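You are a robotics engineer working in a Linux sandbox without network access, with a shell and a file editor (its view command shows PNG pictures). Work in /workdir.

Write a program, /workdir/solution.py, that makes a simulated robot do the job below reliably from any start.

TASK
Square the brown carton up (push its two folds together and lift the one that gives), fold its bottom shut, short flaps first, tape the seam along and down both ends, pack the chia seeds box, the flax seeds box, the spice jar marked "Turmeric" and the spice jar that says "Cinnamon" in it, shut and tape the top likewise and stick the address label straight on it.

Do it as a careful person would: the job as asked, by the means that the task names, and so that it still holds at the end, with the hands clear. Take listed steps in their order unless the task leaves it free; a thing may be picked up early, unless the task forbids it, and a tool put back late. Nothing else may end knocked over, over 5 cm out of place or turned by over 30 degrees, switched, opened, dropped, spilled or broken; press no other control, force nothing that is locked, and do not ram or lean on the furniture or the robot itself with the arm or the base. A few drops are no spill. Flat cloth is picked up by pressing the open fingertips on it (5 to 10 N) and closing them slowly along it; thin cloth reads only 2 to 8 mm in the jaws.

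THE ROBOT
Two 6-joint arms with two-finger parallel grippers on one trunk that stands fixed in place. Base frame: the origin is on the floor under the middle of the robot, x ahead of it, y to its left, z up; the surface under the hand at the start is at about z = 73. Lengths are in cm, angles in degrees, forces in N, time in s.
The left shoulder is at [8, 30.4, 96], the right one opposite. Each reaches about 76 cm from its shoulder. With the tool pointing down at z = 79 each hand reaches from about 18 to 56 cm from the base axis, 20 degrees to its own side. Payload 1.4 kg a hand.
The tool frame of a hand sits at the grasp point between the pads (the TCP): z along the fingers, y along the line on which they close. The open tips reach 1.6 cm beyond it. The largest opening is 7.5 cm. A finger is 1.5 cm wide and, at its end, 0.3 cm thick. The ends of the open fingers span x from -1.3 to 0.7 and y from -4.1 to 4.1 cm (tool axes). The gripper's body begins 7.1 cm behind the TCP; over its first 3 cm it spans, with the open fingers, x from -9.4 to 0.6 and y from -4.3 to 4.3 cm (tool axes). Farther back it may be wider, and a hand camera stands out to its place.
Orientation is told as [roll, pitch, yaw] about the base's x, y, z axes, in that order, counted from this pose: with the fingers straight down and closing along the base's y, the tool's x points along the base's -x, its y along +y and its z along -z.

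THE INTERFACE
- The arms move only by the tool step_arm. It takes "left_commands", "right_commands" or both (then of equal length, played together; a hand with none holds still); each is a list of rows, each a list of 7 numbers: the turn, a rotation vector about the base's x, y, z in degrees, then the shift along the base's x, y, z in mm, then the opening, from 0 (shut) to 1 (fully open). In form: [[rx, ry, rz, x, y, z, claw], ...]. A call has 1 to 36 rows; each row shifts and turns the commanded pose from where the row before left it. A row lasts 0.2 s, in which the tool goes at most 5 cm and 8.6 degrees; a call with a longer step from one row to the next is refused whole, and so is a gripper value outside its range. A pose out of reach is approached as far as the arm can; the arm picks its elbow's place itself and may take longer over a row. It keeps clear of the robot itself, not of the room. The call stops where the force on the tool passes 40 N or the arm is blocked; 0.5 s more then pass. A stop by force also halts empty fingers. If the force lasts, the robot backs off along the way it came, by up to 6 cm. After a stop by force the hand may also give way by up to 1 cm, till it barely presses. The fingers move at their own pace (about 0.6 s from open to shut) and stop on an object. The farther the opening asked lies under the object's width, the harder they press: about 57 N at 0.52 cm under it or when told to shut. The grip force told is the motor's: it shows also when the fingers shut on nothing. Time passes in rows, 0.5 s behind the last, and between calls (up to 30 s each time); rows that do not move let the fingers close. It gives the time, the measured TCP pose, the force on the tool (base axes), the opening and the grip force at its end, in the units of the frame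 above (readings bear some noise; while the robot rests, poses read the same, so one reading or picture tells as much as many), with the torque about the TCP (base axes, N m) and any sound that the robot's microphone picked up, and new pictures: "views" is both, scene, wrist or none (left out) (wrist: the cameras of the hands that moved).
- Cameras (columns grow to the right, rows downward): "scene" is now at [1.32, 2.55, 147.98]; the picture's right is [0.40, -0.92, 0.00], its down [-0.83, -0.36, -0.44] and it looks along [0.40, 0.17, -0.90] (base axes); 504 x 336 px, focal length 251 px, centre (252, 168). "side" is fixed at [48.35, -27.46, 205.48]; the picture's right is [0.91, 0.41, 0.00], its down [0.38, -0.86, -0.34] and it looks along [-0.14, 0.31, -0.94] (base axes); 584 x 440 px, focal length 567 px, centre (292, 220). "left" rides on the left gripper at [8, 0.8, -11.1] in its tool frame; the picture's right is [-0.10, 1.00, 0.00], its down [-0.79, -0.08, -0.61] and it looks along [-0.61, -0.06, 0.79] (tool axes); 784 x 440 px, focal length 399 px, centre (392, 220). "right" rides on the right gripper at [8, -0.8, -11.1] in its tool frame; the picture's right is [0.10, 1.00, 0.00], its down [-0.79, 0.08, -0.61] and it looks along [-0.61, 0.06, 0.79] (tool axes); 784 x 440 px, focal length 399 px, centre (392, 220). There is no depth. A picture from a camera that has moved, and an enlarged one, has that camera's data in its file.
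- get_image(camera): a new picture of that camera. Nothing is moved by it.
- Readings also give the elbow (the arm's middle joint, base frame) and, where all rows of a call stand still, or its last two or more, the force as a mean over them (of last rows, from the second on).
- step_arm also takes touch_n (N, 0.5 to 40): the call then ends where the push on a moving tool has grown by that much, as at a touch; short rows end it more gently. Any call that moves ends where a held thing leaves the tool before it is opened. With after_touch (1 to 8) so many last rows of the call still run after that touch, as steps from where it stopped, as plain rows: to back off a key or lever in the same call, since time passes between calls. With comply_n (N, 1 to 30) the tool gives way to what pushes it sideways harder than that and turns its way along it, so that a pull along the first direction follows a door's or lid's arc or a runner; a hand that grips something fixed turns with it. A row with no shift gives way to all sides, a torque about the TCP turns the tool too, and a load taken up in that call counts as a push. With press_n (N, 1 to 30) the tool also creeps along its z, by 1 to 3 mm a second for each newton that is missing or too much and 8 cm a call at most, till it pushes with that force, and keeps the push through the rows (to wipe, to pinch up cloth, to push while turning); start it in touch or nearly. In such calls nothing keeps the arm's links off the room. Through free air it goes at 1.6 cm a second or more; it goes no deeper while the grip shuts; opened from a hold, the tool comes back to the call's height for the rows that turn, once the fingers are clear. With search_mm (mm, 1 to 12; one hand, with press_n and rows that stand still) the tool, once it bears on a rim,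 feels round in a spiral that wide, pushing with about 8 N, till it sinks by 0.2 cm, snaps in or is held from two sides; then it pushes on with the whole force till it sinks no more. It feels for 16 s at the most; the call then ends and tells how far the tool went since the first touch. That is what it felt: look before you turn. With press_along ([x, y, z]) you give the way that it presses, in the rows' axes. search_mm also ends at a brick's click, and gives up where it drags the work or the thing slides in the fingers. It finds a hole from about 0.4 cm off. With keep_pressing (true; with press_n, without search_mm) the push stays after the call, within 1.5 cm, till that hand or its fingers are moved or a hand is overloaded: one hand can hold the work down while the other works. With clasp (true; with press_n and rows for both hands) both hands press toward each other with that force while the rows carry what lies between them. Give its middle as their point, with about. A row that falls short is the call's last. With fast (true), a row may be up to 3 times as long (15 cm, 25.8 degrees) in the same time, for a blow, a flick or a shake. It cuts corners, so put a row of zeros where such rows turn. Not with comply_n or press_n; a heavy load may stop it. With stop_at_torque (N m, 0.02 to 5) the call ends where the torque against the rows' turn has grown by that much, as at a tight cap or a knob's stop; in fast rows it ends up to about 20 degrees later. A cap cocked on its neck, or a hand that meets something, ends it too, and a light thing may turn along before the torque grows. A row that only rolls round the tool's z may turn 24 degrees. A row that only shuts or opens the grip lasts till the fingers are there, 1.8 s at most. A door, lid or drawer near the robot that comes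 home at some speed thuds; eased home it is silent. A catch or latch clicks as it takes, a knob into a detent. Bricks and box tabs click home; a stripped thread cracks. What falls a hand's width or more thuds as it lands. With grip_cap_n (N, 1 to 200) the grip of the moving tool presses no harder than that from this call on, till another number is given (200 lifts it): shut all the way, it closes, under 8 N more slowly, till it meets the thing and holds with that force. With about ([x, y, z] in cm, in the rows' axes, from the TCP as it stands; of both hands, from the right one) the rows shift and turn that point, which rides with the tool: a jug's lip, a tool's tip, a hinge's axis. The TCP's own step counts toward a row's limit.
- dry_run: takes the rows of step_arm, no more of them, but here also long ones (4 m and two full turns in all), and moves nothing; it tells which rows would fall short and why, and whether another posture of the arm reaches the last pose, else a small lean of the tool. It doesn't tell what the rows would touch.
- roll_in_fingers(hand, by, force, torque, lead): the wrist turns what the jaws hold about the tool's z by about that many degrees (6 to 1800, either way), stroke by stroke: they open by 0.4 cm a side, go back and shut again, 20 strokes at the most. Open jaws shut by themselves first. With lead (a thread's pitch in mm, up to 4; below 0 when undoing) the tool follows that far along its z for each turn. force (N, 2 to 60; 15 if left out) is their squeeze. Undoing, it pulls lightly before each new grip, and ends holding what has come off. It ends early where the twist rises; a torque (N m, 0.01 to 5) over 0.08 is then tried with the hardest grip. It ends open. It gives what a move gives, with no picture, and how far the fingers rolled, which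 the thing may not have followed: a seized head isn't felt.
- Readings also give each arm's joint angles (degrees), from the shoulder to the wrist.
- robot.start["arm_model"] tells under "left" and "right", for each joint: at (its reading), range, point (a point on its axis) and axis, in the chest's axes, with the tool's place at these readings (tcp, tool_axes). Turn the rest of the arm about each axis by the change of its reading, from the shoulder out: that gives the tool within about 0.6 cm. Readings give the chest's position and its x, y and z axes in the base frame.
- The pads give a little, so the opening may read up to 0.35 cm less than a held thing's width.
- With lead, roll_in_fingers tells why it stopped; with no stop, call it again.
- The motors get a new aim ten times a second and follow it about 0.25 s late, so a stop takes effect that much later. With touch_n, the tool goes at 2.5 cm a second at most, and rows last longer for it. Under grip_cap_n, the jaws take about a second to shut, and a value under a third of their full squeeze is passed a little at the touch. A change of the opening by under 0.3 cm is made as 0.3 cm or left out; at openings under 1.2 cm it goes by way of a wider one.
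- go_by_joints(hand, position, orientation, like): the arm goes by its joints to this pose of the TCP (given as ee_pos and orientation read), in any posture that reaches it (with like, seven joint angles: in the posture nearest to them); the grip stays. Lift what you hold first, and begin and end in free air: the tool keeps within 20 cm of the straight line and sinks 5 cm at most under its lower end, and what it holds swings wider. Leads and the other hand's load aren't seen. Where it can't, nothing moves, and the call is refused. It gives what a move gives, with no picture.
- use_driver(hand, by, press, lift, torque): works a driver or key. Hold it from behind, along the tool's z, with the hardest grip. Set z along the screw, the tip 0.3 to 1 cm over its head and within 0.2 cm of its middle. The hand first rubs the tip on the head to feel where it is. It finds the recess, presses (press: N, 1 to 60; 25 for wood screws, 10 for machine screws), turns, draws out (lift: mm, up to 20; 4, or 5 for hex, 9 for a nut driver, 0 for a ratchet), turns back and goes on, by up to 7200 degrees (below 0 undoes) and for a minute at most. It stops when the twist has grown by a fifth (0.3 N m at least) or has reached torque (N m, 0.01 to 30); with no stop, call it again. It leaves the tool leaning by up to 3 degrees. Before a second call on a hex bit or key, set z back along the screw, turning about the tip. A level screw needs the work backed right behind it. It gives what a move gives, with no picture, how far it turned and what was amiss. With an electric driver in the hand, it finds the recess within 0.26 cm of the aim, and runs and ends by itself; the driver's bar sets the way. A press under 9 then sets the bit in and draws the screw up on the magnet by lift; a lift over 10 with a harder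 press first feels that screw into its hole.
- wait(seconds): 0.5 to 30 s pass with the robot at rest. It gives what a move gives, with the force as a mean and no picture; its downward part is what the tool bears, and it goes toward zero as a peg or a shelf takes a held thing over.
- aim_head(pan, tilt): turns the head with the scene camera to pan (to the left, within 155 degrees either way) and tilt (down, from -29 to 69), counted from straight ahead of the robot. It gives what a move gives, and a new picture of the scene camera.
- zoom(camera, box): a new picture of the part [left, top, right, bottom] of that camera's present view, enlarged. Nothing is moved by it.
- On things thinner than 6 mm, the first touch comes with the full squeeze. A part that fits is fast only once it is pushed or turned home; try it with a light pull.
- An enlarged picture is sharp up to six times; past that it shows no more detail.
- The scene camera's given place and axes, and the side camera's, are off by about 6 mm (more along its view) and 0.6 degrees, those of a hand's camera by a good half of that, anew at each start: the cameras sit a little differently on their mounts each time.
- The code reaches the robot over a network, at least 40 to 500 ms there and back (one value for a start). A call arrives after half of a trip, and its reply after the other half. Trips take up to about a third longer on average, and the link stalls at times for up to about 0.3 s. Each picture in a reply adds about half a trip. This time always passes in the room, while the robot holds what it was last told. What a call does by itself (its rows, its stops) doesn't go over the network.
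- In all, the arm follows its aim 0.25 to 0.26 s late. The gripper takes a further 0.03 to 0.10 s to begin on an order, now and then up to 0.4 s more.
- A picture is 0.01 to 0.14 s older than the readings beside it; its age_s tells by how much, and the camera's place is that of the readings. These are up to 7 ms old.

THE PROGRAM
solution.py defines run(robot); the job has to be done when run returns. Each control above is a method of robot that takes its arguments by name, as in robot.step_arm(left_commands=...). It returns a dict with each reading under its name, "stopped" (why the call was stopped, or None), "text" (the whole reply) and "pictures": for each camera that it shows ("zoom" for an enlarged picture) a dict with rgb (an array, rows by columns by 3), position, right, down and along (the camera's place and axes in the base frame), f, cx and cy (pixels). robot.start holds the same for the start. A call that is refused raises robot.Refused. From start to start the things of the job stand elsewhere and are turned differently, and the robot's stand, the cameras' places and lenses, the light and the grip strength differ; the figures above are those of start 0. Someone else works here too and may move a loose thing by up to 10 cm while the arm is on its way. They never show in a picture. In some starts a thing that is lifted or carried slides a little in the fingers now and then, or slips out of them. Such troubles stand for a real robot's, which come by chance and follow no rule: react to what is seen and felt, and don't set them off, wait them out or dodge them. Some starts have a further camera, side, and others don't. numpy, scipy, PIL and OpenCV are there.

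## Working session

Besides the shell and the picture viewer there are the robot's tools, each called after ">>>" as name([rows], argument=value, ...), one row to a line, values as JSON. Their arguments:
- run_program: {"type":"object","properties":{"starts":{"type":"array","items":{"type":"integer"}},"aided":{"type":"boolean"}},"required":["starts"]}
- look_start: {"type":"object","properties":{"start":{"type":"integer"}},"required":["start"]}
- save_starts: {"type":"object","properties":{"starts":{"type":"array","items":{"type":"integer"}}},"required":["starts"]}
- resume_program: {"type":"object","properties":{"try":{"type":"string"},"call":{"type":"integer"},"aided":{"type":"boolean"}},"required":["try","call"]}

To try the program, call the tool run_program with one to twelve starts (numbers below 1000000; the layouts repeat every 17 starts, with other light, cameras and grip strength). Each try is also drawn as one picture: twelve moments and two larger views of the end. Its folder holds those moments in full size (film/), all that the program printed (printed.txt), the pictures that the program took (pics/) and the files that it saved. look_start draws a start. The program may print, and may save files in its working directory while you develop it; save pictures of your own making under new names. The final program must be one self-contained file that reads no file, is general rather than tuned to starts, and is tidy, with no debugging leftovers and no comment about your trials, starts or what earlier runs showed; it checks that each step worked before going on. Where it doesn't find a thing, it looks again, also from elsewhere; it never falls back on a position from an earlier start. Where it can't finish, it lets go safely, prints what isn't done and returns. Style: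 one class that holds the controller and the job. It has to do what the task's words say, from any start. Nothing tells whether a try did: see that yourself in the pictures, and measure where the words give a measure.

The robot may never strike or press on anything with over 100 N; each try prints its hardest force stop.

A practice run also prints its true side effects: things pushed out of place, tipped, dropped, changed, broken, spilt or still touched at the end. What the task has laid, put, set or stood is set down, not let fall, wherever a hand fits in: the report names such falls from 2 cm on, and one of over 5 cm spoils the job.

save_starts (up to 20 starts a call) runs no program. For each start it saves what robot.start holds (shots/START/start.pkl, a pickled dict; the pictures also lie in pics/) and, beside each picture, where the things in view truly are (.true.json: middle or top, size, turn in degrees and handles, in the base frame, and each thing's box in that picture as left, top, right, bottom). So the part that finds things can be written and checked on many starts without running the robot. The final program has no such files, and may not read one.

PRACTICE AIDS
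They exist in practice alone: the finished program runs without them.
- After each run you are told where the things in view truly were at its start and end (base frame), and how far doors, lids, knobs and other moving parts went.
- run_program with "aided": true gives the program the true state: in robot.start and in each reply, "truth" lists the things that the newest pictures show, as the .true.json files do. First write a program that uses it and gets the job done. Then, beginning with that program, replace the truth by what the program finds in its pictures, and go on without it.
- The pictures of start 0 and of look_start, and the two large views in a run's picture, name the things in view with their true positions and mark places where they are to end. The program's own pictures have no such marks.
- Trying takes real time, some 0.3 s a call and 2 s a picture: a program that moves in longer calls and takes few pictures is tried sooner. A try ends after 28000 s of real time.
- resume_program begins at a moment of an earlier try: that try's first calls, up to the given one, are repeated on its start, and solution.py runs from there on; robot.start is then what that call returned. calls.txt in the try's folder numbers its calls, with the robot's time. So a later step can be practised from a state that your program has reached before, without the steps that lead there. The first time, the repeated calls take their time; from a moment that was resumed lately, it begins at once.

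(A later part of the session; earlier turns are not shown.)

>>> run_program(starts=[273,276,283,269,222], aided=true)

```text
start 273: the program ran to its end; ended at 1267 s after 455 calls; force stops 0; side effects: none; picture: runs/155_start273/film.png
truly, at the start (base frame, cm): brown carton middle [40.9, -8.2, 73.2], turned -102.0 degrees; chia seeds box middle [47.4, 16.7, 77.2], turned 97.0 degrees; brown carton inside top [36.8, -7.4, 79.8], turned -102.0 degrees; flax seeds box middle [46.8, 27.3, 77.2], turned 88.0 degrees; spice jar middle [55.9, 17.3, 77.0], turned 103.0 degrees; spice jar middle [55.3, 27.8, 77.0], turned 85.0 degrees; address label middle [37.0, 21.3, 81.0], turned 93.0 degrees; brown carton left bottom flap middle [33.8, -4.2, 73.8], turned to 0.0 degrees (shut 90.0, open 0.0); brown carton front bottom flap middle [32.9, -6.6, 73.2], turned to 0.0 degrees (shut 90.0, open 0.0); brown carton back bottom flap middle [30.3, -19.3, 74.0], turned to 0.0 degrees (shut 90.0, open 0.0); brown carton left wall middle [41.4, -5.8, 73.8], turned to 2.0 degrees (shut 90.0, open 0.0); brown carton back wall middle [38.3, -20.9, 74.0], turned to 178.0 degrees (shut 90.0, open 0.0); brown carton left top flap middle [49.0, -7.3, 73.8], turned to 0.0 degrees (shut 90.0, open 0.0); brown carton front top flap middle [48.9, -9.8, 73.2], turned to 0.0 degrees (shut 90.0, open 0.0); label feeder middle [33.2, 21.1, 77.2], turned 93.0 degrees; brown carton back top flap middle [46.3, -22.6, 74.0], turned to 0.0 degrees (shut 90.0, open 0.0)
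truly, at the end (base frame, cm): brown carton middle [41.8, -22.8, 84.4], turned -47.0 degrees; chia seeds box middle [47.4, 16.7, 77.2], turned 97.0 degrees; brown carton inside top [46.7, -18.3, 88.6], turned -47.0 degrees; flax seeds box middle [46.8, 27.3, 77.2], turned 88.0 degrees; spice jar middle [55.9, 17.3, 77.0], turned 103.0 degrees; spice jar middle [38.5, 38.0, 76.5], turned 117.0 degrees; address label middle [37.0, 21.3, 81.0], turned 93.0 degrees; lid middle [38.5, 38.0, 79.4], turned 117.0 degrees; red tape gun middle [45.1, -50.2, 76.4], turned 25.0 degrees; parcel fittings tray middle [44.3, -49.3, 73.4], turned -79.0 degrees; label feeder middle [33.2, 21.1, 77.2], turned 93.0 degrees; brown carton front bottom flap middle [44.2, -20.6, 89.2], turned to 90.3 degrees (shut 90.0, open 0.0)
truly, parts that move: brown carton left bottom flap turns from 90 (shut) to 0 (open) degrees: 0 at the start, 0 to 109.7 on the way, 90 at the end; brown carton front bottom flap turns from 90 (shut) to 0 (open) degrees: 0 at the start, -0.1 to 90.4 on the way, 90.3 at the end; brown carton back bottom flap turns from 90 (shut) to 0 (open) degrees: 0 at the start, -13.6 to 90.4 on the way, 90.3 at the end; brown carton left wall turns from 90 (shut) to 0 (open) degrees: 2 at the start, 2 to 91.7 on the way, 89.7 at the end; brown carton back wall turns from 90 (shut) to 0 (open) degrees: 178 at the start, 45 to 178 on the way, 90.3 at the end; brown carton left top flap turns from 90 (shut) to 0 (open) degrees: 0 at the start, 0 to 0 on the way, 0 at the end; brown carton front top flap turns from 90 (shut) to 0 (open) degrees: 0 at the start, 0 to 1.4 on the way, 1 at the end; brown carton back top flap turns from 90 (shut) to 0 (open) degrees: 0 at the start,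 -7.2 to 1.7 on the way, 0.4 at the end
AWKWARD (7.4, 4.1, 4.1) [49.78 38.86 52.66] []
RESULT None (4.1, 4.1, 7.4) [39.05 38.2   0.01] []
   TROUBLE the fingers missed a long flap
The carton is packed, taped and labelled.

start 276: the program ran to its end; ended at 1316 s after 492 calls; force stops 0; side effects: none; picture: runs/155_start276/film.png
truly, at the start (base frame, cm): brown carton middle [51.7, -6.3, 73.2], turned -82.0 degrees; chia seeds box middle [52.4, 25.7, 77.2], turned -93.0 degrees; brown carton inside top [47.5, -6.9, 79.8], turned -82.0 degrees; flax seeds box middle [51.0, 15.1, 77.2], turned -102.0 degrees; spice jar middle [44.0, 26.6, 77.0], turned -87.0 degrees; spice jar middle [42.6, 16.2, 77.0], turned -105.0 degrees; address label middle [61.7, 19.2, 81.0], turned -97.0 degrees; brown carton left bottom flap middle [43.7, -4.9, 73.8], turned to 0.0 degrees (shut 90.0, open 0.0); brown carton front bottom flap middle [43.7, -7.5, 73.2], turned to 0.0 degrees (shut 90.0, open 0.0); brown carton back bottom flap middle [45.5, -20.3, 74.0], turned to 0.0 degrees (shut 90.0, open 0.0); brown carton left wall middle [51.4, -3.8, 73.8], turned to 2.0 degrees (shut 90.0, open 0.0); brown carton back wall middle [53.5, -19.2, 74.0], turned to 178.0 degrees (shut 90.0, open 0.0); lid middle [42.6, 16.2, 79.9], turned -105.0 degrees; brown carton left top flap middle [59.0, -2.7, 73.8], turned to 0.0 degrees (shut 90.0, open 0.0); brown carton front top flap middle [59.8, -5.2, 73.2], turned to 0.0 degrees (shut 90.0, open 0.0); lid middle [44.0, 26.6, 79.9], turned -87.0 degrees
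truly, at the end (base frame, cm): brown carton middle [42.3, -23.0, 84.4], turned -47.0 degrees; chia seeds box middle [52.4, 25.7, 77.2], turned -93.0 degrees; brown carton inside top [47.2, -18.5, 88.6], turned -47.0 degrees; flax seeds box middle [51.0, 15.1, 77.2], turned -102.0 degrees; spice jar middle [44.0, 26.6, 77.0], turned -87.0 degrees; spice jar middle [38.3, 39.9, 76.5], turned -137.0 degrees; address label middle [61.8, 19.2, 81.0], turned -97.0 degrees; lid middle [38.3, 39.9, 79.4], turned -137.0 degrees; lid middle [44.0, 26.6, 79.9], turned -87.0 degrees; red tape gun middle [53.3, -47.0, 76.4], turned 35.0 degrees; brown carton front bottom flap middle [44.8, -20.8, 89.2], turned to 90.3 degrees (shut 90.0, open 0.0); parcel fittings tray middle [54.4, -44.2, 73.4], turned -89.0 degrees
truly, parts that move: brown carton left bottom flap turns from 90 (shut) to 0 (open) degrees: 0 at the start, 0 to 107.1 on the way, 90 at the end; brown carton front bottom flap turns from 90 (shut) to 0 (open) degrees: 0 at the start, -1.5 to 90.4 on the way, 90.3 at the end; brown carton back bottom flap turns from 90 (shut) to 0 (open) degrees: 0 at the start, -12.8 to 90.4 on the way, 90.3 at the end; brown carton left wall turns from 90 (shut) to 0 (open) degrees: 2 at the start, 2 to 135 on the way, 89.7 at the end; brown carton back wall turns from 90 (shut) to 0 (open) degrees: 178 at the start, 45 to 178 on the way, 90.3 at the end; brown carton left top flap turns from 90 (shut) to 0 (open) degrees: 0 at the start, 0 to 0 on the way, 0 at the end; brown carton front top flap turns from 90 (shut) to 0 (open) degrees: 0 at the start, -0.4 to 1.5 on the way, 0.8 at the end; brown carton back top flap turns from 90 (shut) to 0 (open) degrees: 0 at the start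, -7.2 to 2 on the way, 0.8 at the end
AWKWARD (7.4, 4.1, 4.1) [ 52.2   38.78 220.4 ] []
RESULT None (4.1, 4.1, 7.4) [38.27 40.26 -0.21] []
   TROUBLE the fingers missed a long flap
   TROUBLE an arm was stopped: stopped in row 9 (left hand): the held thing left the tool; the commanded pose is now the
The carton is packed, taped and labelled.

start 283: the program ran to its end; ended at 1097 s after 456 calls; force stops 1, the hardest at 40 N; side effects: none; picture: runs/155_start283/film.png
truly, at the start (base frame, cm): brown carton middle [41.4, -8.6, 73.2], turned -72.0 degrees; chia seeds box middle [46.1, 31.5, 77.2], turned -137.0 degrees; brown carton inside top [37.4, -9.9, 79.8], turned -72.0 degrees; flax seeds box middle [37.8, 24.7, 77.2], turned -146.0 degrees; spice jar middle [40.5, 37.9, 77.0], turned -131.0 degrees; spice jar middle [32.4, 31.3, 77.0], turned -149.0 degrees; address label middle [48.4, 20.4, 81.0], turned -141.0 degrees; lid middle [32.4, 31.3, 79.9], turned -149.0 degrees; lid middle [40.5, 37.9, 79.9], turned -131.0 degrees; brown carton left bottom flap middle [33.2, -8.5, 73.8], turned to 0.0 degrees (shut 90.0, open 0.0); brown carton front bottom flap middle [33.6, -11.0, 73.2], turned to 0.0 degrees (shut 90.0, open 0.0); parcel parts tray middle [44.6, 25.1, 73.4], turned -141.0 degrees; brown carton left wall middle [40.6, -6.2, 73.8], turned to 2.0 degrees (shut 90.0, open 0.0); label feeder middle [50.8, 17.4, 77.2], turned -141.0 degrees; brown carton left top flap middle [48.0, -3.8, 73.8], turned to 0.0 degrees (shut 90.0, open 0.0); brown carton back bottom flap middle [37.5, -23.4, 74.0], turned to 0.0 degrees (shut 90.0, open 0.0)
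truly, at the end (base frame, cm): brown carton middle [43.1, -24.5, 84.4], turned -43.0 degrees; chia seeds box middle [46.1, 31.5, 77.2], turned -137.0 degrees; brown carton inside top [47.7, -19.7, 88.6], turned -43.0 degrees; flax seeds box middle [37.8, 24.7, 77.2], turned -146.0 degrees; spice jar middle [40.6, 37.9, 77.0], turned -131.0 degrees; spice jar middle [34.4, 12.4, 76.5], turned -108.0 degrees; address label middle [48.4, 20.4, 81.0], turned -141.0 degrees; lid middle [40.6, 37.9, 79.9], turned -131.0 degrees; red tape gun middle [45.1, -49.1, 76.4], turned 30.0 degrees; parcel fittings tray middle [44.4, -46.3, 73.4], turned -88.0 degrees; brown carton front bottom flap middle [45.4, -22.1, 89.2], turned to 90.3 degrees (shut 90.0, open 0.0); brown carton front top flap middle [43.2, -24.5, 76.3], turned to 1.0 degrees (shut 90.0, open 0.0)
truly, parts that move: brown carton left bottom flap turns from 90 (shut) to 0 (open) degrees: 0 at the start, -0.3 to 108 on the way, 90 at the end; brown carton front bottom flap turns from 90 (shut) to 0 (open) degrees: 0 at the start, -2 to 90.4 on the way, 90.3 at the end; brown carton left wall turns from 90 (shut) to 0 (open) degrees: 2 at the start, 2 to 135 on the way, 89.5 at the end; brown carton left top flap turns from 90 (shut) to 0 (open) degrees: 0 at the start, 0 to 0 on the way, 0 at the end; brown carton back bottom flap turns from 90 (shut) to 0 (open) degrees: 0 at the start, -12.6 to 90.4 on the way, 90.3 at the end; brown carton front top flap turns from 90 (shut) to 0 (open) degrees: 0 at the start, 0 to 1.4 on the way, 1 at the end; brown carton back wall turns from 90 (shut) to 0 (open) degrees: 178 at the start, 45 to 178 on the way, 90.5 at the end; brown carton back top flap turns from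 90 (shut) to 0 (open) degrees: 0 at the start, -5.8 to 1.6 on the way, 0.1 at the end
AWKWARD (7.4, 4.1, 4.1) [ 54.73   7.84 313.89] []
RESULT None (4.1, 4.1, 7.4) [34.22 12.79 -0.24] []
   TROUBLE an arm was stopped: stopped in row 2 (left hand): the held thing left the tool; the commanded pose is now the
   TROUBLE an arm was stopped: stopped in row 1 (right hand): the force on the tool passed its limit at 40 N (the readin
The carton is packed, taped and labelled.

start 269: the program ran to its end; ended at 1513 s after 562 calls; force stops 0; side effects: none; picture: runs/155_start269/film.png
truly, at the start (base frame, cm): brown carton middle [39.9, -26.1, 73.2], turned -88.0 degrees; chia seeds box middle [42.0, 12.3, 77.2], turned -93.0 degrees; brown carton inside top [35.7, -26.2, 79.9], turned -88.0 degrees; flax seeds box middle [40.7, 1.6, 77.2], turned -102.0 degrees; spice jar middle [33.5, 13.1, 77.0], turned -87.0 degrees; spice jar middle [32.2, 2.7, 77.0], turned -105.0 degrees; address label middle [51.4, 5.8, 81.0], turned -97.0 degrees; brown carton left bottom flap middle [32.1, -23.8, 73.8], turned to 0.0 degrees (shut 90.0, open 0.0); brown carton front bottom flap middle [31.8, -26.3, 73.2], turned to -0.0 degrees (shut 90.0, open 0.0); brown carton left wall middle [39.8, -23.6, 73.8], turned to 2.0 degrees (shut 90.0, open 0.0); brown carton back bottom flap middle [32.2, -39.3, 74.0], turned to 0.0 degrees (shut 90.0, open 0.0); lid middle [33.5, 13.1, 79.9], turned -87.0 degrees; brown carton back wall middle [40.3, -39.1, 74.0], turned to 178.0 degrees (shut 90.0, open 0.0); brown carton left top flap middle [47.6, -23.3, 73.8], turned to 0.0 degrees (shut 90.0, open 0.0); brown carton front top flap middle [48.1, -25.8, 73.2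], turned to -0.0 degrees (shut 90.0, open 0.0); lid middle [32.2, 2.7, 79.9], turned -105.0 degrees
truly, at the end (base frame, cm): brown carton middle [43.6, -50.6, 77.0], turned -27.0 degrees; chia seeds box middle [42.0, 12.3, 77.2], turned -93.0 degrees; brown carton inside top [39.6, -52.7, 83.5], turned -27.0 degrees; flax seeds box middle [40.7, 1.6, 77.2], turned -102.0 degrees; spice jar middle [33.5, 13.1, 77.0], turned -87.0 degrees; spice jar middle [40.0, 29.0, 76.5], turned -46.0 degrees; address label middle [51.4, 5.8, 81.0], turned -97.0 degrees; brown carton back bottom flap middle [37.2, -54.2, 87.7], turned to 49.1 degrees (shut 90.0, open 0.0); brown carton left bottom flap middle [34.6, -50.7, 81.4], turned to 86.1 degrees (shut 90.0, open 0.0); brown carton back wall middle [39.7, -47.5, 89.5], turned to 90.4 degrees (shut 90.0, open 0.0); brown carton left wall middle [34.0, -45.2, 79.9], turned to 89.6 degrees (shut 90.0, open 0.0); brown carton front bottom flap middle [39.5, -56.5, 79.6], turned to 41.8 degrees (shut 90.0, open 0.0); brown carton right bottom flap middle [44.3, -55.5, 85.8], turned to 86.6 degrees (shut 90.0, open 0.0); brown carton back top flap middle [43.6, -40.3, 88.9], turned to -0.0 degrees (shut 90.0, open 0.0); brown carton left top flap middle [37.7, -38.4, 79.3], turned to 0.0 degrees (shut 90.0, open 0.0); brown carton right wall middle [49.3, -52.9, 86.6], turned to 89.6 degrees (shut 90.0, open 0.0)
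truly, parts that move: brown carton left bottom flap turns from 90 (shut) to 0 (open) degrees: 0 at the start, 0 to 111.4 on the way, 86.1 at the end; brown carton front bottom flap turns from 90 (shut) to 0 (open) degrees: -0 at the start, -1.8 to 90.4 on the way, 41.8 at the end; brown carton left wall turns from 90 (shut) to 0 (open) degrees: 2 at the start, 2 to 135 on the way, 89.6 at the end; brown carton back bottom flap turns from 90 (shut) to 0 (open) degrees: 0 at the start, -13.9 to 90.4 on the way, 49.1 at the end; brown carton back wall turns from 90 (shut) to 0 (open) degrees: 178 at the start, 45 to 178 on the way, 90.4 at the end; brown carton left top flap turns from 90 (shut) to 0 (open) degrees: 0 at the start, 0 to 0 on the way, 0 at the end; brown carton front top flap turns from 90 (shut) to 0 (open) degrees: -0 at the start, -0.1 to 2.6 on the way, 2.2 at the end; brown carton back top flap turns from 90 (shut) to 0 (open) degrees: 0 at the start, -5.7 to 4.2 on the way, -0 at the end
AWKWARD (7.4, 4.1, 4.1) [ 60.85  23.11 245.09] []
RESULT None (4.1, 4.1, 7.4) [40.64 29.74  0.  ] []
   TROUBLE an arm was stopped: stopped in row 2 (left hand): the held thing left the tool; the commanded pose is now the
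   TROUBLE the roller got stuck
   TROUBLE the roller got stuck
   TROUBLE did not get hold of the flap
   TROUBLE found no way to move the carton
Gave up: found no way to move the carton. Not done: tape the bottom

start 222: the program ran to its end; ended at 1088 s after 430 calls; force stops 0; side effects: none; picture: runs/155_start222/film.png
truly, at the start (base frame, cm): brown carton middle [40.9, -8.2, 73.2], turned -102.0 degrees; chia seeds box middle [47.4, 16.7, 77.2], turned 97.0 degrees; brown carton inside top [36.8, -7.4, 79.8], turned -102.0 degrees; flax seeds box middle [46.8, 27.3, 77.2], turned 88.0 degrees; spice jar middle [55.9, 17.3, 77.0], turned 103.0 degrees; spice jar middle [55.3, 27.8, 77.0], turned 85.0 degrees; address label middle [37.0, 21.3, 81.0], turned 93.0 degrees; brown carton left bottom flap middle [33.8, -4.2, 73.8], turned to 0.0 degrees (shut 90.0, open 0.0); brown carton front bottom flap middle [32.9, -6.6, 73.2], turned to 0.0 degrees (shut 90.0, open 0.0); brown carton left wall middle [41.4, -5.8, 73.8], turned to 2.0 degrees (shut 90.0, open 0.0); brown carton back bottom flap middle [30.3, -19.3, 74.0], turned to 0.0 degrees (shut 90.0, open 0.0); brown carton back wall middle [38.3, -20.9, 74.0], turned to 178.0 degrees (shut 90.0, open 0.0); brown carton left top flap middle [49.0, -7.3, 73.8], turned to 0.0 degrees (shut 90.0, open 0.0); label feeder middle [33.2, 21.1, 77.2], turned 93.0 degrees; brown carton front top flap middle [48.9, -9.8, 73.2], turned to 0.0 degrees (shut 90.0, open 0.0); brown carton back top flap middle [46.3, -22.6, 74.0], turned to 0.0 degrees (shut 90.0, open 0.0)
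truly, at the end (base frame, cm): brown carton middle [42.3, -24.2, 84.4], turned -44.0 degrees; chia seeds box middle [47.4, 16.7, 77.2], turned 97.0 degrees; brown carton inside top [46.9, -19.3, 88.6], turned -44.0 degrees; flax seeds box middle [46.8, 27.3, 77.2], turned 88.0 degrees; spice jar middle [55.9, 17.3, 77.0], turned 103.0 degrees; spice jar middle [40.3, 37.8, 76.5], turned 35.0 degrees; address label middle [37.0, 21.3, 81.0], turned 93.0 degrees; lid middle [40.3, 37.8, 79.4], turned 35.0 degrees; red tape gun middle [44.5, -50.1, 76.4], turned 25.0 degrees; parcel fittings tray middle [44.3, -49.3, 73.4], turned -79.0 degrees; brown carton front bottom flap middle [44.6, -21.8, 89.2], turned to 90.3 degrees (shut 90.0, open 0.0); label feeder middle [33.2, 21.1, 77.2], turned 93.0 degrees; brown carton front top flap middle [42.3, -24.1, 76.3], turned to 0.5 degrees (shut 90.0, open 0.0)
truly, parts that move: brown carton left bottom flap turns from 90 (shut) to 0 (open) degrees: 0 at the start, 0 to 109.1 on the way, 90 at the end; brown carton front bottom flap turns from 90 (shut) to 0 (open) degrees: 0 at the start, -1.1 to 90.4 on the way, 90.3 at the end; brown carton left wall turns from 90 (shut) to 0 (open) degrees: 2 at the start, 2 to 91.7 on the way, 89.6 at the end; brown carton back bottom flap turns from 90 (shut) to 0 (open) degrees: 0 at the start, -13 to 90.4 on the way, 90.3 at the end; brown carton back wall turns from 90 (shut) to 0 (open) degrees: 178 at the start, 45 to 178 on the way, 90.4 at the end; brown carton left top flap turns from 90 (shut) to 0 (open) degrees: 0 at the start, 0 to 0 on the way, -0 at the end; brown carton front top flap turns from 90 (shut) to 0 (open) degrees: 0 at the start, 0 to 1.5 on the way, 0.5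 at the end; brown carton back top flap turns from 90 (shut) to 0 (open) degrees: 0 at the start, -6.8 to 1.6 on the way, 0.3 at the end
AWKWARD (7.4, 4.1, 4.1) [ 59.64   2.3  144.9 ] []
RESULT None (4.1, 4.1, 7.4) [40.38 38.08 -0.15] []
   TROUBLE the fingers missed a long flap
   TROUBLE an arm was stopped: stopped in row 9 (left hand): the held thing left the tool; the commanded pose is now the
The carton is packed, taped and labelled.
```

```bash
cd /workdir; for s in 269 283 276; do echo == $s; awk '/04fold/{f=1} f' runs/155_start$s/log.txt | cut -c1-210 | head -48; done
```

```text
== 269
[338] 04foldlongbottflap t=964 real=901 cpu=114
   confirm tape gun 0.65 306
   confirm tape gun 0.67 305
   gun [-0.66 -0.13 -0.09 -0.25  0.07  0.04] 0.45
   seam 0.45 [-0.08 -0.01  0.36] [ 0.13 -0.41  0.28]
[371] STOP ["left joints allow a turn about the tool's z of: [120.0, -120.0]", 'stopped in row 2 (left hand): the held thing left the tool; the commanded pose is now the measured one']
   left now [50.3, 36.8, 0.0, 77.2, 20.9, 94.7, -1.5] F [0.9, 0.2, 1.6]
[372] in ['tape_shut', 'tape_seam', 'hold_long_flaps', 'move', 'follow', 'send', 'send']
Setback: an arm was stopped: stopped in row 2 (left hand): the held thing left the tool; the commanded pose is now the measured one.
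   TROUBLE an arm was stopped: stopped in row 2 (left hand): the held thing left the tool; the commanded pose is now the measured one
   found label 0.47 [ 52.16   6.08 172.49] (9.0, 5.8, 7.5)
   found chia seeds box 0.53 [42.61 12.69 89.19] (5.6, 3.6, 7.4)
   found flax seeds box 0.48 [41.13  1.87 78.12] (5.6, 3.6, 7.4)
   found turmeric jar 0.44 [33.84 13.55 -0.35] (4.1, 4.1, 7.4)
   found cinnamon jar 0.49 [40.65 29.74 -0.01] (4.1, 4.1, 7.4)
  SEARCH q=1.26 at [ 46.3 -20.9  84.3] yaw -47.0 skew 89 up [40. 87. 34. 89.] [394]  C=[40.9, -25.2, 84.4] yaw -46.0 tilt 90 frontB=41 rightB=85 rightW=89
   confirm carton 0.34 646
   overlap 0.9653745
  m q=1.26 at [ 46.  -19.5  84.3] yaw -48.0 skew 90 up [40. 84. 34. 88.] [409]  C=[40.5, -23.8, 84.4] yaw -47.0 tilt 90 frontB=41 rightB=85
   confirm tape gun 0.67 282
   gun [-0.48 -0.01  0.1   0.26 -1.82 -0.05] 0.40
   seam 0.47 [-0.33 -0.    0.4 ] [ 0.1  -0.13  0.22]
   press -0.18 0.35
   roll [11.45 -1.28 -6.67] 
   roll [10.86 -1.25 -6.63] 
   roll [10.61 -1.53 -3.19] 
   roll [11.25 -1.29 -2.81] 
   roll [11.41 -1.39 -5.55] 
   roll [10.75 -1.36 -5.82] 
   roll [10.65 -1.33 -3.38] 
   roll [11.23 -1.35 -2.9 ] 
   roll [11.4  -0.77 -2.12] 
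[439] in ['tape_shut', 'tape_seam', 'tape_right_end', 'roll_tape']
Setback: the roller got stuck.
   TROUBLE the roller got stuck
   found label 0.47 [ 52.16   6.08 172.49] (9.0, 5.8, 7.5)
   found chia seeds box 0.55 [42.59 12.66 88.  ] (5.6, 3.6, 7.4)
   found flax seeds box 0.48 [41.11  1.86 77.63] (5.6, 3.6, 7.4)
   found turmeric jar 0.44 [33.84 13.54 -0.27] (4.1, 4.1, 7.4)
   found cinnamon jar 0.49 [40.65 29.74  0.08] (4.1, 4.1, 7.4)
  SEARCH q=1.28 at [ 44.9 -19.   84.3] yaw -50.6 skew 90 up [50. 88. 53. 88.] [462]  C=[39.3, -23.2, 84.4] yaw -50.0 tilt 90 frontB=52 rightB=87 rightW=90
   confirm tape gun 0.67 281
   gun [-0.94  0.08  0.34  0.27 -6.33  0.44] 0.34
   seam 0.40 [-0.27  0.14  0.21] [-0.06  0.   -0.51]
   press 0.20 0.35
   roll [11.6  -1.25 -6.56] 
   roll [11.03 -1.19 -6.78] 
   roll [10.81 -1.39 -3.3 ] 
== 283
[338] 04foldlongbottflap t=836 real=812 cpu=103
   confirm tape gun 0.68 302
   confirm tape gun 0.72 301
   gun [ 0.3  -0.15 -0.32 -0.37  0.71 -0.44] 0.54
   seam 0.41 [-0.21 -0.02  0.32] [-0.08 -0.23 -0.09]
[374] STOP ["left joints allow a turn about the tool's z of: [120.0, -110.0]", 'stopped in row 2 (left hand): the held thing left the tool; the commanded pose is now the measured one']
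   left now [46.1, 38.0, 0.0, 76.1, 23.4, 91.5, 2.6] F [3.4, -2.4, 2.7]
[375] in ['tape_shut', 'tape_seam', 'hold_long_flaps', 'move', 'follow', 'send', 'send']
Setback: an arm was stopped: stopped in row 2 (left hand): the held thing left the tool; the commanded pose is now the measured one.
   TROUBLE an arm was stopped: stopped in row 2 (left hand): the held thing left the tool; the commanded pose is now the measured one
[384] STOP ["right joints allow a turn about the tool's z of: [10.0, -230.0]", 'stops so far: 1, the hardest at 40 N', 'stopped in row 1 (right hand): the force on the tool passed its limit at 40 N (the reading
   right now [-50.4, 43.8, 0.0, 107.6, 24.1, 66.5, 106.8] F [0.9, -2.5, -0.3]
Setback: an arm was stopped: stopped in row 1 (right hand): the force on the tool passed its limit at 40 N (the readings are from after the stop); the commanded pose is now the measured one.
   TROUBLE an arm was stopped: stopped in row 1 (right hand): the force on the tool passed its limit at 40 N (the readings are from after the stop); the commanded pose is now the measured one
   found label 0.54 [ 48.3   20.85 129.13] (9.0, 5.8, 7.5)
   found chia seeds box 0.37 [45.92 31.83 38.15] (5.6, 3.6, 7.4)
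   found flax seeds box 0.40 [37.51 25.23 34.69] (5.6, 3.6, 7.4)
   found turmeric jar 0.34 [40.51 38.69 -0.03] (4.1, 4.1, 7.4)
   found cinnamon jar 0.42 [34.21 12.79 -0.53] (4.1, 4.1, 7.4)
  SEARCH q=1.29 at [ 47.2 -19.7  84.3] yaw -45.6 skew 90 up [40. 86. 31. 89.] [400]  C=[42.5, -24.5, 84.4] yaw -46.0 tilt 90 frontB=40
   confirm tape gun 0.73 303
   gun [ 0.36 -0.1  -0.37 -0.24  0.88 -0.08] 0.52
   seam 0.51 [ 0.04 -0.06  0.23] [ 0.05 -0.1   0.22]
   press -0.23 0.50
   roll [12.53  0.03 -4.05] 
   roll [ 9.87 -0.06 -4.26]  rip
   roll [ 9.87 -0.04 -0.99]  rip
   roll [11.33  0.19 -0.23] 
   roll [7.74 0.52 1.23] 
   roll [7.53 0.34 1.1 ]  rip
   roll [2.47 0.09 1.06]  rip, rip
   roll [-8.02 -0.17  0.98]  rip, rip, rip, rip rip,
   roll [-11.17   0.1   -0.9 ] 
   roll [-9.89 -0.32 -1.08]  rip
   roll [-9.89 -0.28 -4.1 ]  rip
   roll [-9.87  0.03 -4.39]  snap
   roll [-13.2    0.13   3.91] 
  m q=1.19 at [ 47.6 -19.4  84.3] yaw -43.4 skew 90 up [88. 86. 87. 89.] [450]  C=[43.1, -24.5, 84.4] yaw -43.0 tilt 90 backB=90 frontB=90 leftB=90 rightB=90 rightW=90
   tape [0.72 0.7 ]
   tape [0.82 0.82]
[456] 05tapebott t=1097 real=1182 cpu=140
The carton is packed, taped and labelled.
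== 276
[365] 04foldlongbottflap t=1005 real=970 cpu=121
   confirm tape gun 0.64 295
   confirm tape gun 0.68 303
   gun [ 0.16 -0.14 -0.37  0.06  0.69 -0.36] 0.53
   seam 0.52 [ 0.14 -0.11  0.2 ] [-0.11  0.29 -0.17]
   press -1.17 0.66
[397] in ['tape_shut', 'tape_seam', 'hold_long_flaps']
Setback: the fingers missed a long flap.
   TROUBLE the fingers missed a long flap
[398] STOP ["left joints allow a turn about the tool's z of: [120.0, -110.0]", "right joints allow a turn about the tool's z of: [150.0, -80.0]", 'stopped in row 9 (left hand): the held thing left the tool; the
   left now [48.4, 37.1, 0.0, 76.7, 25.5, 93.2, 3.1] F [1.4, -1.5, 0.5]
   right now [-17.1, 34.1, 0.0, 63.5, 30.5, 35.1, -32.4] F [-0.7, 0.9, -4.5]
Setback: an arm was stopped: stopped in row 9 (left hand): the held thing left the tool; the commanded pose is now the measured one.
   TROUBLE an arm was stopped: stopped in row 9 (left hand): the held thing left the tool; the commanded pose is now the measured one
   found label 0.50 [ 61.67  19.54 172.82] (9.0, 5.8, 7.5)
   found chia seeds box 0.45 [52.46 26.02 88.76] (5.6, 3.6, 7.4)
   found flax seeds box 0.46 [51.05 15.38 78.82] (5.6, 3.6, 7.4)
   found turmeric jar 0.32 [43.2  26.46  0.02] (4.1, 4.1, 7.4)
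   found cinnamon jar 0.40 [38.27 40.27  0.1 ] (4.1, 4.1, 7.4)
  SEARCH q=1.34 at [ 45.6 -19.8  84.3] yaw -45.5 skew 90 up [40. 86. 34. 88.] [422]  C=[40.8, -24.6, 84.4] yaw -45.0 tilt 90 frontB=40 rightB=85
   confirm carton 0.40 641
   overlap 0.96332437
  m q=1.34 at [ 47.  -18.4  84.3] yaw -47.5 skew 89 up [41. 84. 34. 87.] [437]  C=[42.2, -23.1, 84.4] yaw -47.0 tilt 90 frontB=40
   confirm tape gun 0.68 305
   gun [ 0.26 -0.12 -0.33  0.29  0.63 -0.06] 0.52
   seam 0.48 [-0.07 -0.08  0.33] [ 0.1  -0.    0.12]
   press -0.17 0.43
   roll [12.55  0.23 -4.  ] 
   roll [10.11  0.24 -4.  ]  rip
   roll [10.12  0.18 -0.68]  rip
   roll [11.31  0.23 -0.13] 
   roll [7.92 0.38 1.17] 
   roll [7.23 0.12 1.06]  rip
   roll [2.12 0.14 1.  ]  rip, rip
   roll [-8.2  -0.12  0.97]  rip, rip, rip, rip rip,
   roll [-11.22   0.24  -0.81] 
   roll [-10.03  -0.11  -1.12]  rip
   roll [-10.02  -0.12  -3.8 ]  rip
   roll [-10.06   0.28  -4.1 ]  rip, snap
   roll [-13.51   0.39   4.05] 
  m q=1.20 at [ 47.2 -18.3  84.3] yaw -47.3 skew 89 up [88. 84. 88. 87.] [486]  C=[42.3, -23.0, 84.4] yaw -47.0 tilt 90 backB=90 frontB=90 rightB=90 rightW=90
   tape [0.77 0.75]
   tape [0.82 0.82]
[492] 05tapebott t=1316 real=1368 cpu=147
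The carton is packed, taped and labelled.
```

View /workdir/runs/155_start269/film.png

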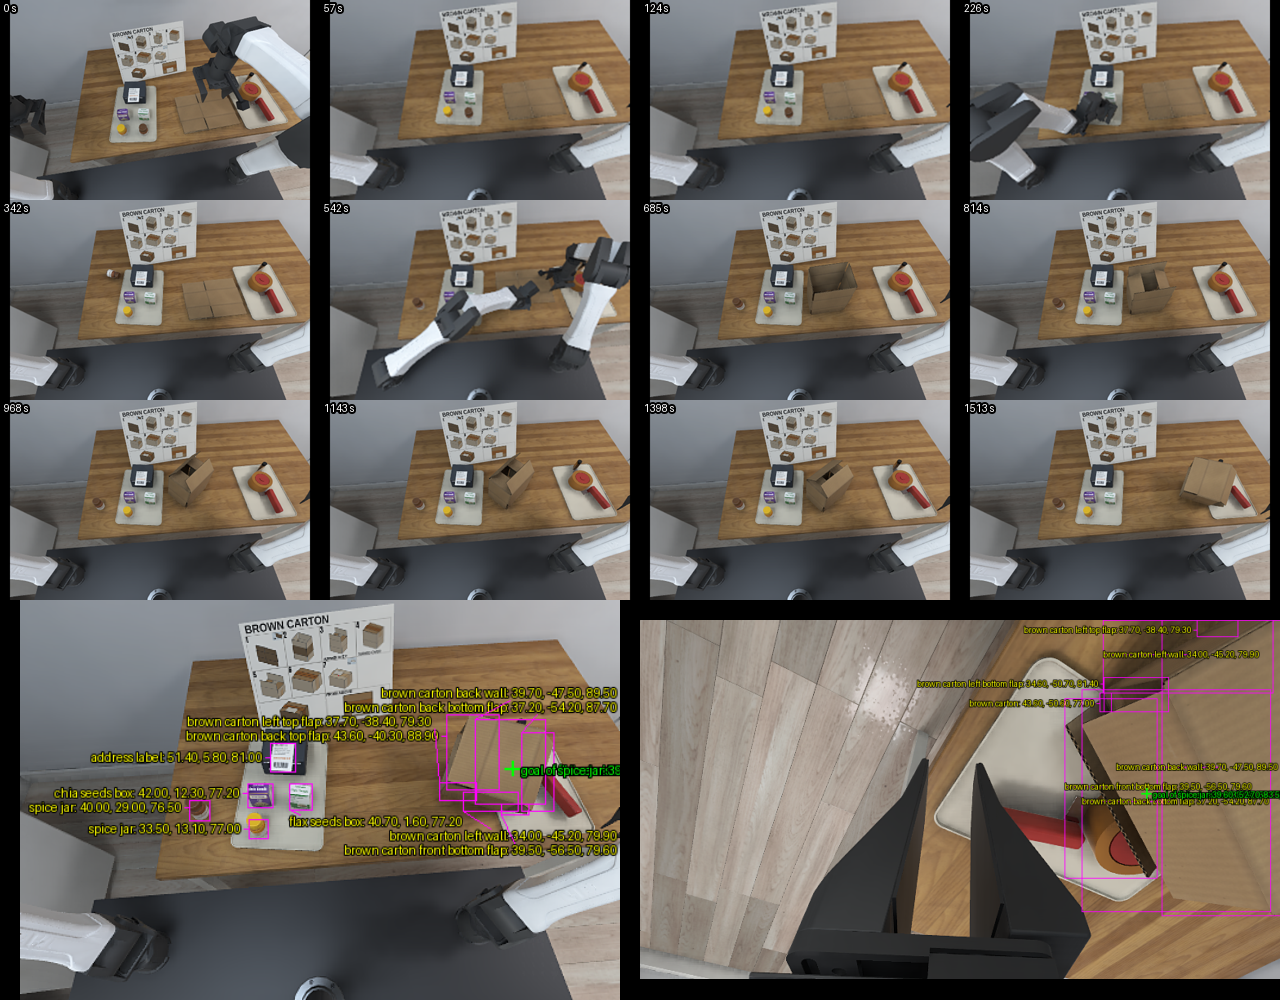

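```bash
cd /workdir && grep -n "except Trouble\|touch_n\|suppress\|\.stay(" src/*.py; cat > dev/reset.py <<'E'
def run(robot):
    def show(tag, r): print(tag, r['left_ee_pos'], r['right_ee_pos'], str(r['stopped'])[:60], 'reach' * ('out of reach' in r['text'])); return r
    def wiggle(tag):
        rows = [[0, 0, 0, 0, 0, 30, 1], [0, 0, 0, 0, 0, -30, 1], [0] * 6 + [1], [0] * 6 + [1]]
        return show(tag, robot.step_arm(left_commands=rows, right_commands=rows))
    rows = [[0, 0, 0, 20, 0, 15, 1]] * 5
    robot.step_arm(left_commands=rows, right_commands=rows)
    wiggle('a'); r = wiggle('a')
    robot.go_by_joints(hand='left', position=r['left_ee_pos'], orientation=r['left_orientation'], like=r['left_joint angles'])
    r = wiggle('after joints')
    show('touch', robot.step_arm(left_commands=[[0, 0, 0, 0, 20, 0, 1], [0, 0, 0, 0, -20, 0, 1], [0, 0, 0, 0, 0, 20, 1], [0, 0, 0, 0, 0, -20, 1]], touch_n=.5))
    r = wiggle('after stop')
    show('far', robot.step_arm(left_commands=[[0, 0, 0, 0, 0, 40, 1]] * 10))
    show('back', robot.step_arm(left_commands=[[0, 0, 0, 0, 0, -40, 1]] * 2))
    r = wiggle('after reach')
E
./build dev/reset.py
```

```text
src/c_control.py:272:                    self.stay(hand)
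src/c_control.py:280:        with contextlib.suppress(self.robot.Refused):
src/d_capture.py:82:        except Trouble as error:
src/d_capture.py:86:            with contextlib.suppress(Trouble):
src/l_label.py:94:        except Trouble:
```

>>> run_program(starts=[0], aided=true)

```text
start 0: the program ran to its end; ended at 12 s after 10 calls; force stops 0; side effects: none; picture: runs/156_start0/film.png
truly, at the start (base frame, cm): brown carton middle [33.4, -1.2, 73.2], turned -84.0 degrees; chia seeds box middle [35.5, 38.8, 77.2], turned -134.0 degrees; brown carton inside top [29.2, -1.6, 79.8], turned -84.0 degrees; flax seeds box middle [27.5, 31.7, 77.2], turned -143.0 degrees; spice jar middle [29.7, 45.1, 77.0], turned -128.0 degrees; spice jar middle [21.9, 38.1, 77.0], turned -146.0 degrees; address label middle [38.4, 27.8, 81.0], turned -138.0 degrees; brown carton left bottom flap middle [25.4, 0.6, 73.8], turned to 0.0 degrees (shut 90.0, open 0.0); brown carton left wall middle [33.1, 1.3, 73.8], turned to 2.0 degrees (shut 90.0, open 0.0); brown carton front bottom flap middle [25.3, -2.0, 73.2], turned to 0.0 degrees (shut 90.0, open 0.0); lid middle [21.9, 38.1, 79.9], turned -146.0 degrees; lid middle [29.7, 45.1, 79.9], turned -128.0 degrees; brown carton left top flap middle [40.8, 2.1, 73.8], turned to 0.0 degrees (shut 90.0, open 0.0); brown carton front top flap middle [41.5, -0.4, 73.2], turned to 0.0 degrees (shut 90.0, open 0.0); brown carton back bottom flap middle [26.5, -14.9, 74.0], turned to 0.0 degrees (shut 90.0, open 0.0); brown carton back wall middle [34.6, -14.1, 74.0], turned to 178.0 degrees (shut 90.0, open 0.0)
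truly, at the end (base frame, cm): brown carton middle [33.4, -1.2, 73.2], turned -84.0 degrees; chia seeds box middle [35.5, 38.8, 77.2], turned -134.0 degrees; brown carton inside top [29.2, -1.6, 79.8], turned -84.0 degrees; flax seeds box middle [27.5, 31.7, 77.2], turned -143.0 degrees; spice jar middle [29.7, 45.1, 77.0], turned -128.0 degrees; spice jar middle [21.9, 38.1, 77.0], turned -146.0 degrees; address label middle [38.4, 27.8, 81.0], turned -138.0 degrees; lid middle [21.9, 38.1, 79.9], turned -146.0 degrees; lid middle [29.7, 45.1, 79.9], turned -128.0 degrees; brown carton left bottom flap middle [25.4, 0.6, 73.8], turned to 0.0 degrees (shut 90.0, open 0.0); brown carton left wall middle [33.1, 1.3, 73.8], turned to 2.0 degrees (shut 90.0, open 0.0); brown carton front bottom flap middle [25.3, -2.0, 73.2], turned to 0.0 degrees (shut 90.0, open 0.0); parcel parts tray middle [34.3, 32.4, 73.4], turned -138.0 degrees; label feeder middle [40.9, 25.0, 77.2], turned -138.0 degrees; brown carton left top flap middle [40.8, 2.1, 73.8], turned to 0.0 degrees (shut 90.0, open 0.0); brown carton front top flap middle [41.5, -0.4, 73.2], turned to 0.0 degrees (shut 90.0, open 0.0)
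truly, parts that move: brown carton left bottom flap turns from 90 (shut) to 0 (open) degrees: 0 at the start, 0 to 0 on the way, 0 at the end; brown carton left wall turns from 90 (shut) to 0 (open) degrees: 2 at the start, 2 to 2 on the way, 2 at the end; brown carton front bottom flap turns from 90 (shut) to 0 (open) degrees: 0 at the start, 0 to 0 on the way, 0 at the end; brown carton left top flap turns from 90 (shut) to 0 (open) degrees: 0 at the start, 0 to 0 on the way, 0 at the end; brown carton front top flap turns from 90 (shut) to 0 (open) degrees: 0 at the start, 0 to 0 on the way, 0 at the end; brown carton back bottom flap turns from 90 (shut) to 0 (open) degrees: 0 at the start, 0 to 0 on the way, 0 at the end; brown carton back wall turns from 90 (shut) to 0 (open) degrees: 178 at the start, 178 to 178 on the way, 178 at the end
a [30.03, 36.32, 103.32] [29.07, 2.62, 98.18] None reach
a [30.04, 36.32, 103.32] [29.09, 2.6, 98.2] None reach
after joints [30.04, 36.35, 103.32] [29.02, 2.52, 98.17] None reach
touch [29.98, 36.45, 103.34] [29.03, 2.58, 98.12] stopped in row 1 (left hand): the force on the tool changed  
after stop [29.95, 36.4, 103.36] [29.03, 2.56, 98.14] None reach
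far [30.0, 36.42, 103.36] [29.03, 2.56, 98.14] None reach
back [30.09, 36.42, 95.53] [29.03, 2.55, 98.14] None 
after reach [29.94, 36.35, 98.12] [28.94, 2.46, 98.22] None reach
```

```bash
cd /workdir && sed -i 's/rows = \[\[0, 0, 0, 20, 0, 15, 1\]\] \* 5/rows = [[0, -8, 0, 30, 0, 0, 1]] * 8/; s/\[\[0, 0, 0, 0, 0, 40, 1\]\] \* 10/[[0, 0, 0, 0, 0, 40, 1]] * 14/' dev/reset.py && ./build dev/reset.py
```

```text
(no output)
```

>>> run_program(starts=[0], aided=true)

```text
start 0: the program ran to its end; ended at 18 s after 10 calls; force stops 0; side effects: none; picture: runs/157_start0/film.png
truly, at the start (base frame, cm): brown carton middle [33.4, -1.2, 73.2], turned -84.0 degrees; chia seeds box middle [35.5, 38.8, 77.2], turned -134.0 degrees; brown carton inside top [29.2, -1.6, 79.8], turned -84.0 degrees; flax seeds box middle [27.5, 31.7, 77.2], turned -143.0 degrees; spice jar middle [29.7, 45.1, 77.0], turned -128.0 degrees; spice jar middle [21.9, 38.1, 77.0], turned -146.0 degrees; address label middle [38.4, 27.8, 81.0], turned -138.0 degrees; brown carton left bottom flap middle [25.4, 0.6, 73.8], turned to 0.0 degrees (shut 90.0, open 0.0); brown carton left wall middle [33.1, 1.3, 73.8], turned to 2.0 degrees (shut 90.0, open 0.0); brown carton front bottom flap middle [25.3, -2.0, 73.2], turned to 0.0 degrees (shut 90.0, open 0.0); lid middle [21.9, 38.1, 79.9], turned -146.0 degrees; lid middle [29.7, 45.1, 79.9], turned -128.0 degrees; brown carton left top flap middle [40.8, 2.1, 73.8], turned to 0.0 degrees (shut 90.0, open 0.0); brown carton front top flap middle [41.5, -0.4, 73.2], turned to 0.0 degrees (shut 90.0, open 0.0); brown carton back bottom flap middle [26.5, -14.9, 74.0], turned to 0.0 degrees (shut 90.0, open 0.0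); brown carton back wall middle [34.6, -14.1, 74.0], turned to 178.0 degrees (shut 90.0, open 0.0)
truly, at the end (base frame, cm): brown carton middle [33.4, -1.2, 73.2], turned -84.0 degrees; chia seeds box middle [35.5, 38.8, 77.2], turned -134.0 degrees; brown carton inside top [29.2, -1.6, 79.8], turned -84.0 degrees; flax seeds box middle [27.5, 31.7, 77.2], turned -143.0 degrees; spice jar middle [29.7, 45.1, 77.0], turned -128.0 degrees; spice jar middle [21.9, 38.1, 77.0], turned -146.0 degrees; address label middle [38.4, 27.8, 81.0], turned -138.0 degrees; brown carton left top flap middle [40.8, 2.1, 73.8], turned to 0.0 degrees (shut 90.0, open 0.0); brown carton front top flap middle [41.5, -0.4, 73.2], turned to 0.0 degrees (shut 90.0, open 0.0); parcel leaflet middle [68.4, 16.5, 86.3], turned -89.0 degrees; brown carton back top flap middle [42.7, -13.3, 74.0], turned to 0.0 degrees (shut 90.0, open 0.0); brown carton left wall middle [33.1, 1.3, 73.8], turned to 2.0 degrees (shut 90.0, open 0.0); label feeder middle [40.9, 25.0, 77.2], turned -138.0 degrees; brown carton back wall middle [34.6, -14.1, 74.0], turned to 178.0 degrees (shut 90.0, open 0.0); brown carton left bottom flap middle [25.4, 0.6, 73.8], turned to 0.0 degrees (shut 90.0, open 0.0); brown carton front bottom flap middle [25.3, -2.0, 73.2], turned to 0.0 degrees (shut 90.0, open 0.0)
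truly, parts that move: brown carton left bottom flap turns from 90 (shut) to 0 (open) degrees: 0 at the start, 0 to 0 on the way, 0 at the end; brown carton left wall turns from 90 (shut) to 0 (open) degrees: 2 at the start, 2 to 2 on the way, 2 at the end; brown carton front bottom flap turns from 90 (shut) to 0 (open) degrees: 0 at the start, 0 to 0 on the way, 0 at the end; brown carton left top flap turns from 90 (shut) to 0 (open) degrees: 0 at the start, 0 to 0 on the way, 0 at the end; brown carton front top flap turns from 90 (shut) to 0 (open) degrees: 0 at the start, 0 to 0 on the way, 0 at the end; brown carton back bottom flap turns from 90 (shut) to 0 (open) degrees: 0 at the start, 0 to 0 on the way, 0 at the end; brown carton back wall turns from 90 (shut) to 0 (open) degrees: 178 at the start, 178 to 178 on the way, 178 at the end; brown carton back top flap turns from 90 (shut) to 0 (open) degrees: 0 at the start, 0 to 0 on the way, 0 at the end
a [52.65, 36.39, 102.59] [51.14, 2.88, 96.09] None 
a [52.8, 36.41, 102.68] [51.09, 2.85, 96.22] None 
after joints [52.8, 36.43, 103.08] [51.1, 2.8, 96.12] None 
touch [52.73, 36.45, 103.03] [51.08, 2.84, 96.15] stopped in row 1 (left hand): the force on the tool changed  
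after stop [52.85, 36.43, 103.57] [51.19, 2.91, 96.59] None 
far [52.62, 36.46, 126.69] [51.2, 2.88, 96.57] None reach
back [52.94, 36.37, 118.16] [51.18, 2.9, 96.56] None 
after reach [52.87, 36.42, 118.01] [51.2, 2.92, 96.64] None
```

```bash
cd /workdir && cat > /tmp/e.py <<'E'
from tools.ed import sub
sub('src/c_control.py', """                for hand in rows:
                    self.stay(hand)
""", """                for hand in SIDE if reply['stopped'] else rows:  # a stop resets the aim of both arms
                    self.stay(hand)
""")
E
PYTHONPATH=. python3 /tmp/e.py && ./build && python3 tools/lint.py; cp -r src src_158; cp solution.py /tmp/final_158.py
wc -l solution.py
```

```text
lines 2825 over 120: 84 over 130: 0 over 140: 0
['print(']
2825 solution.py
```

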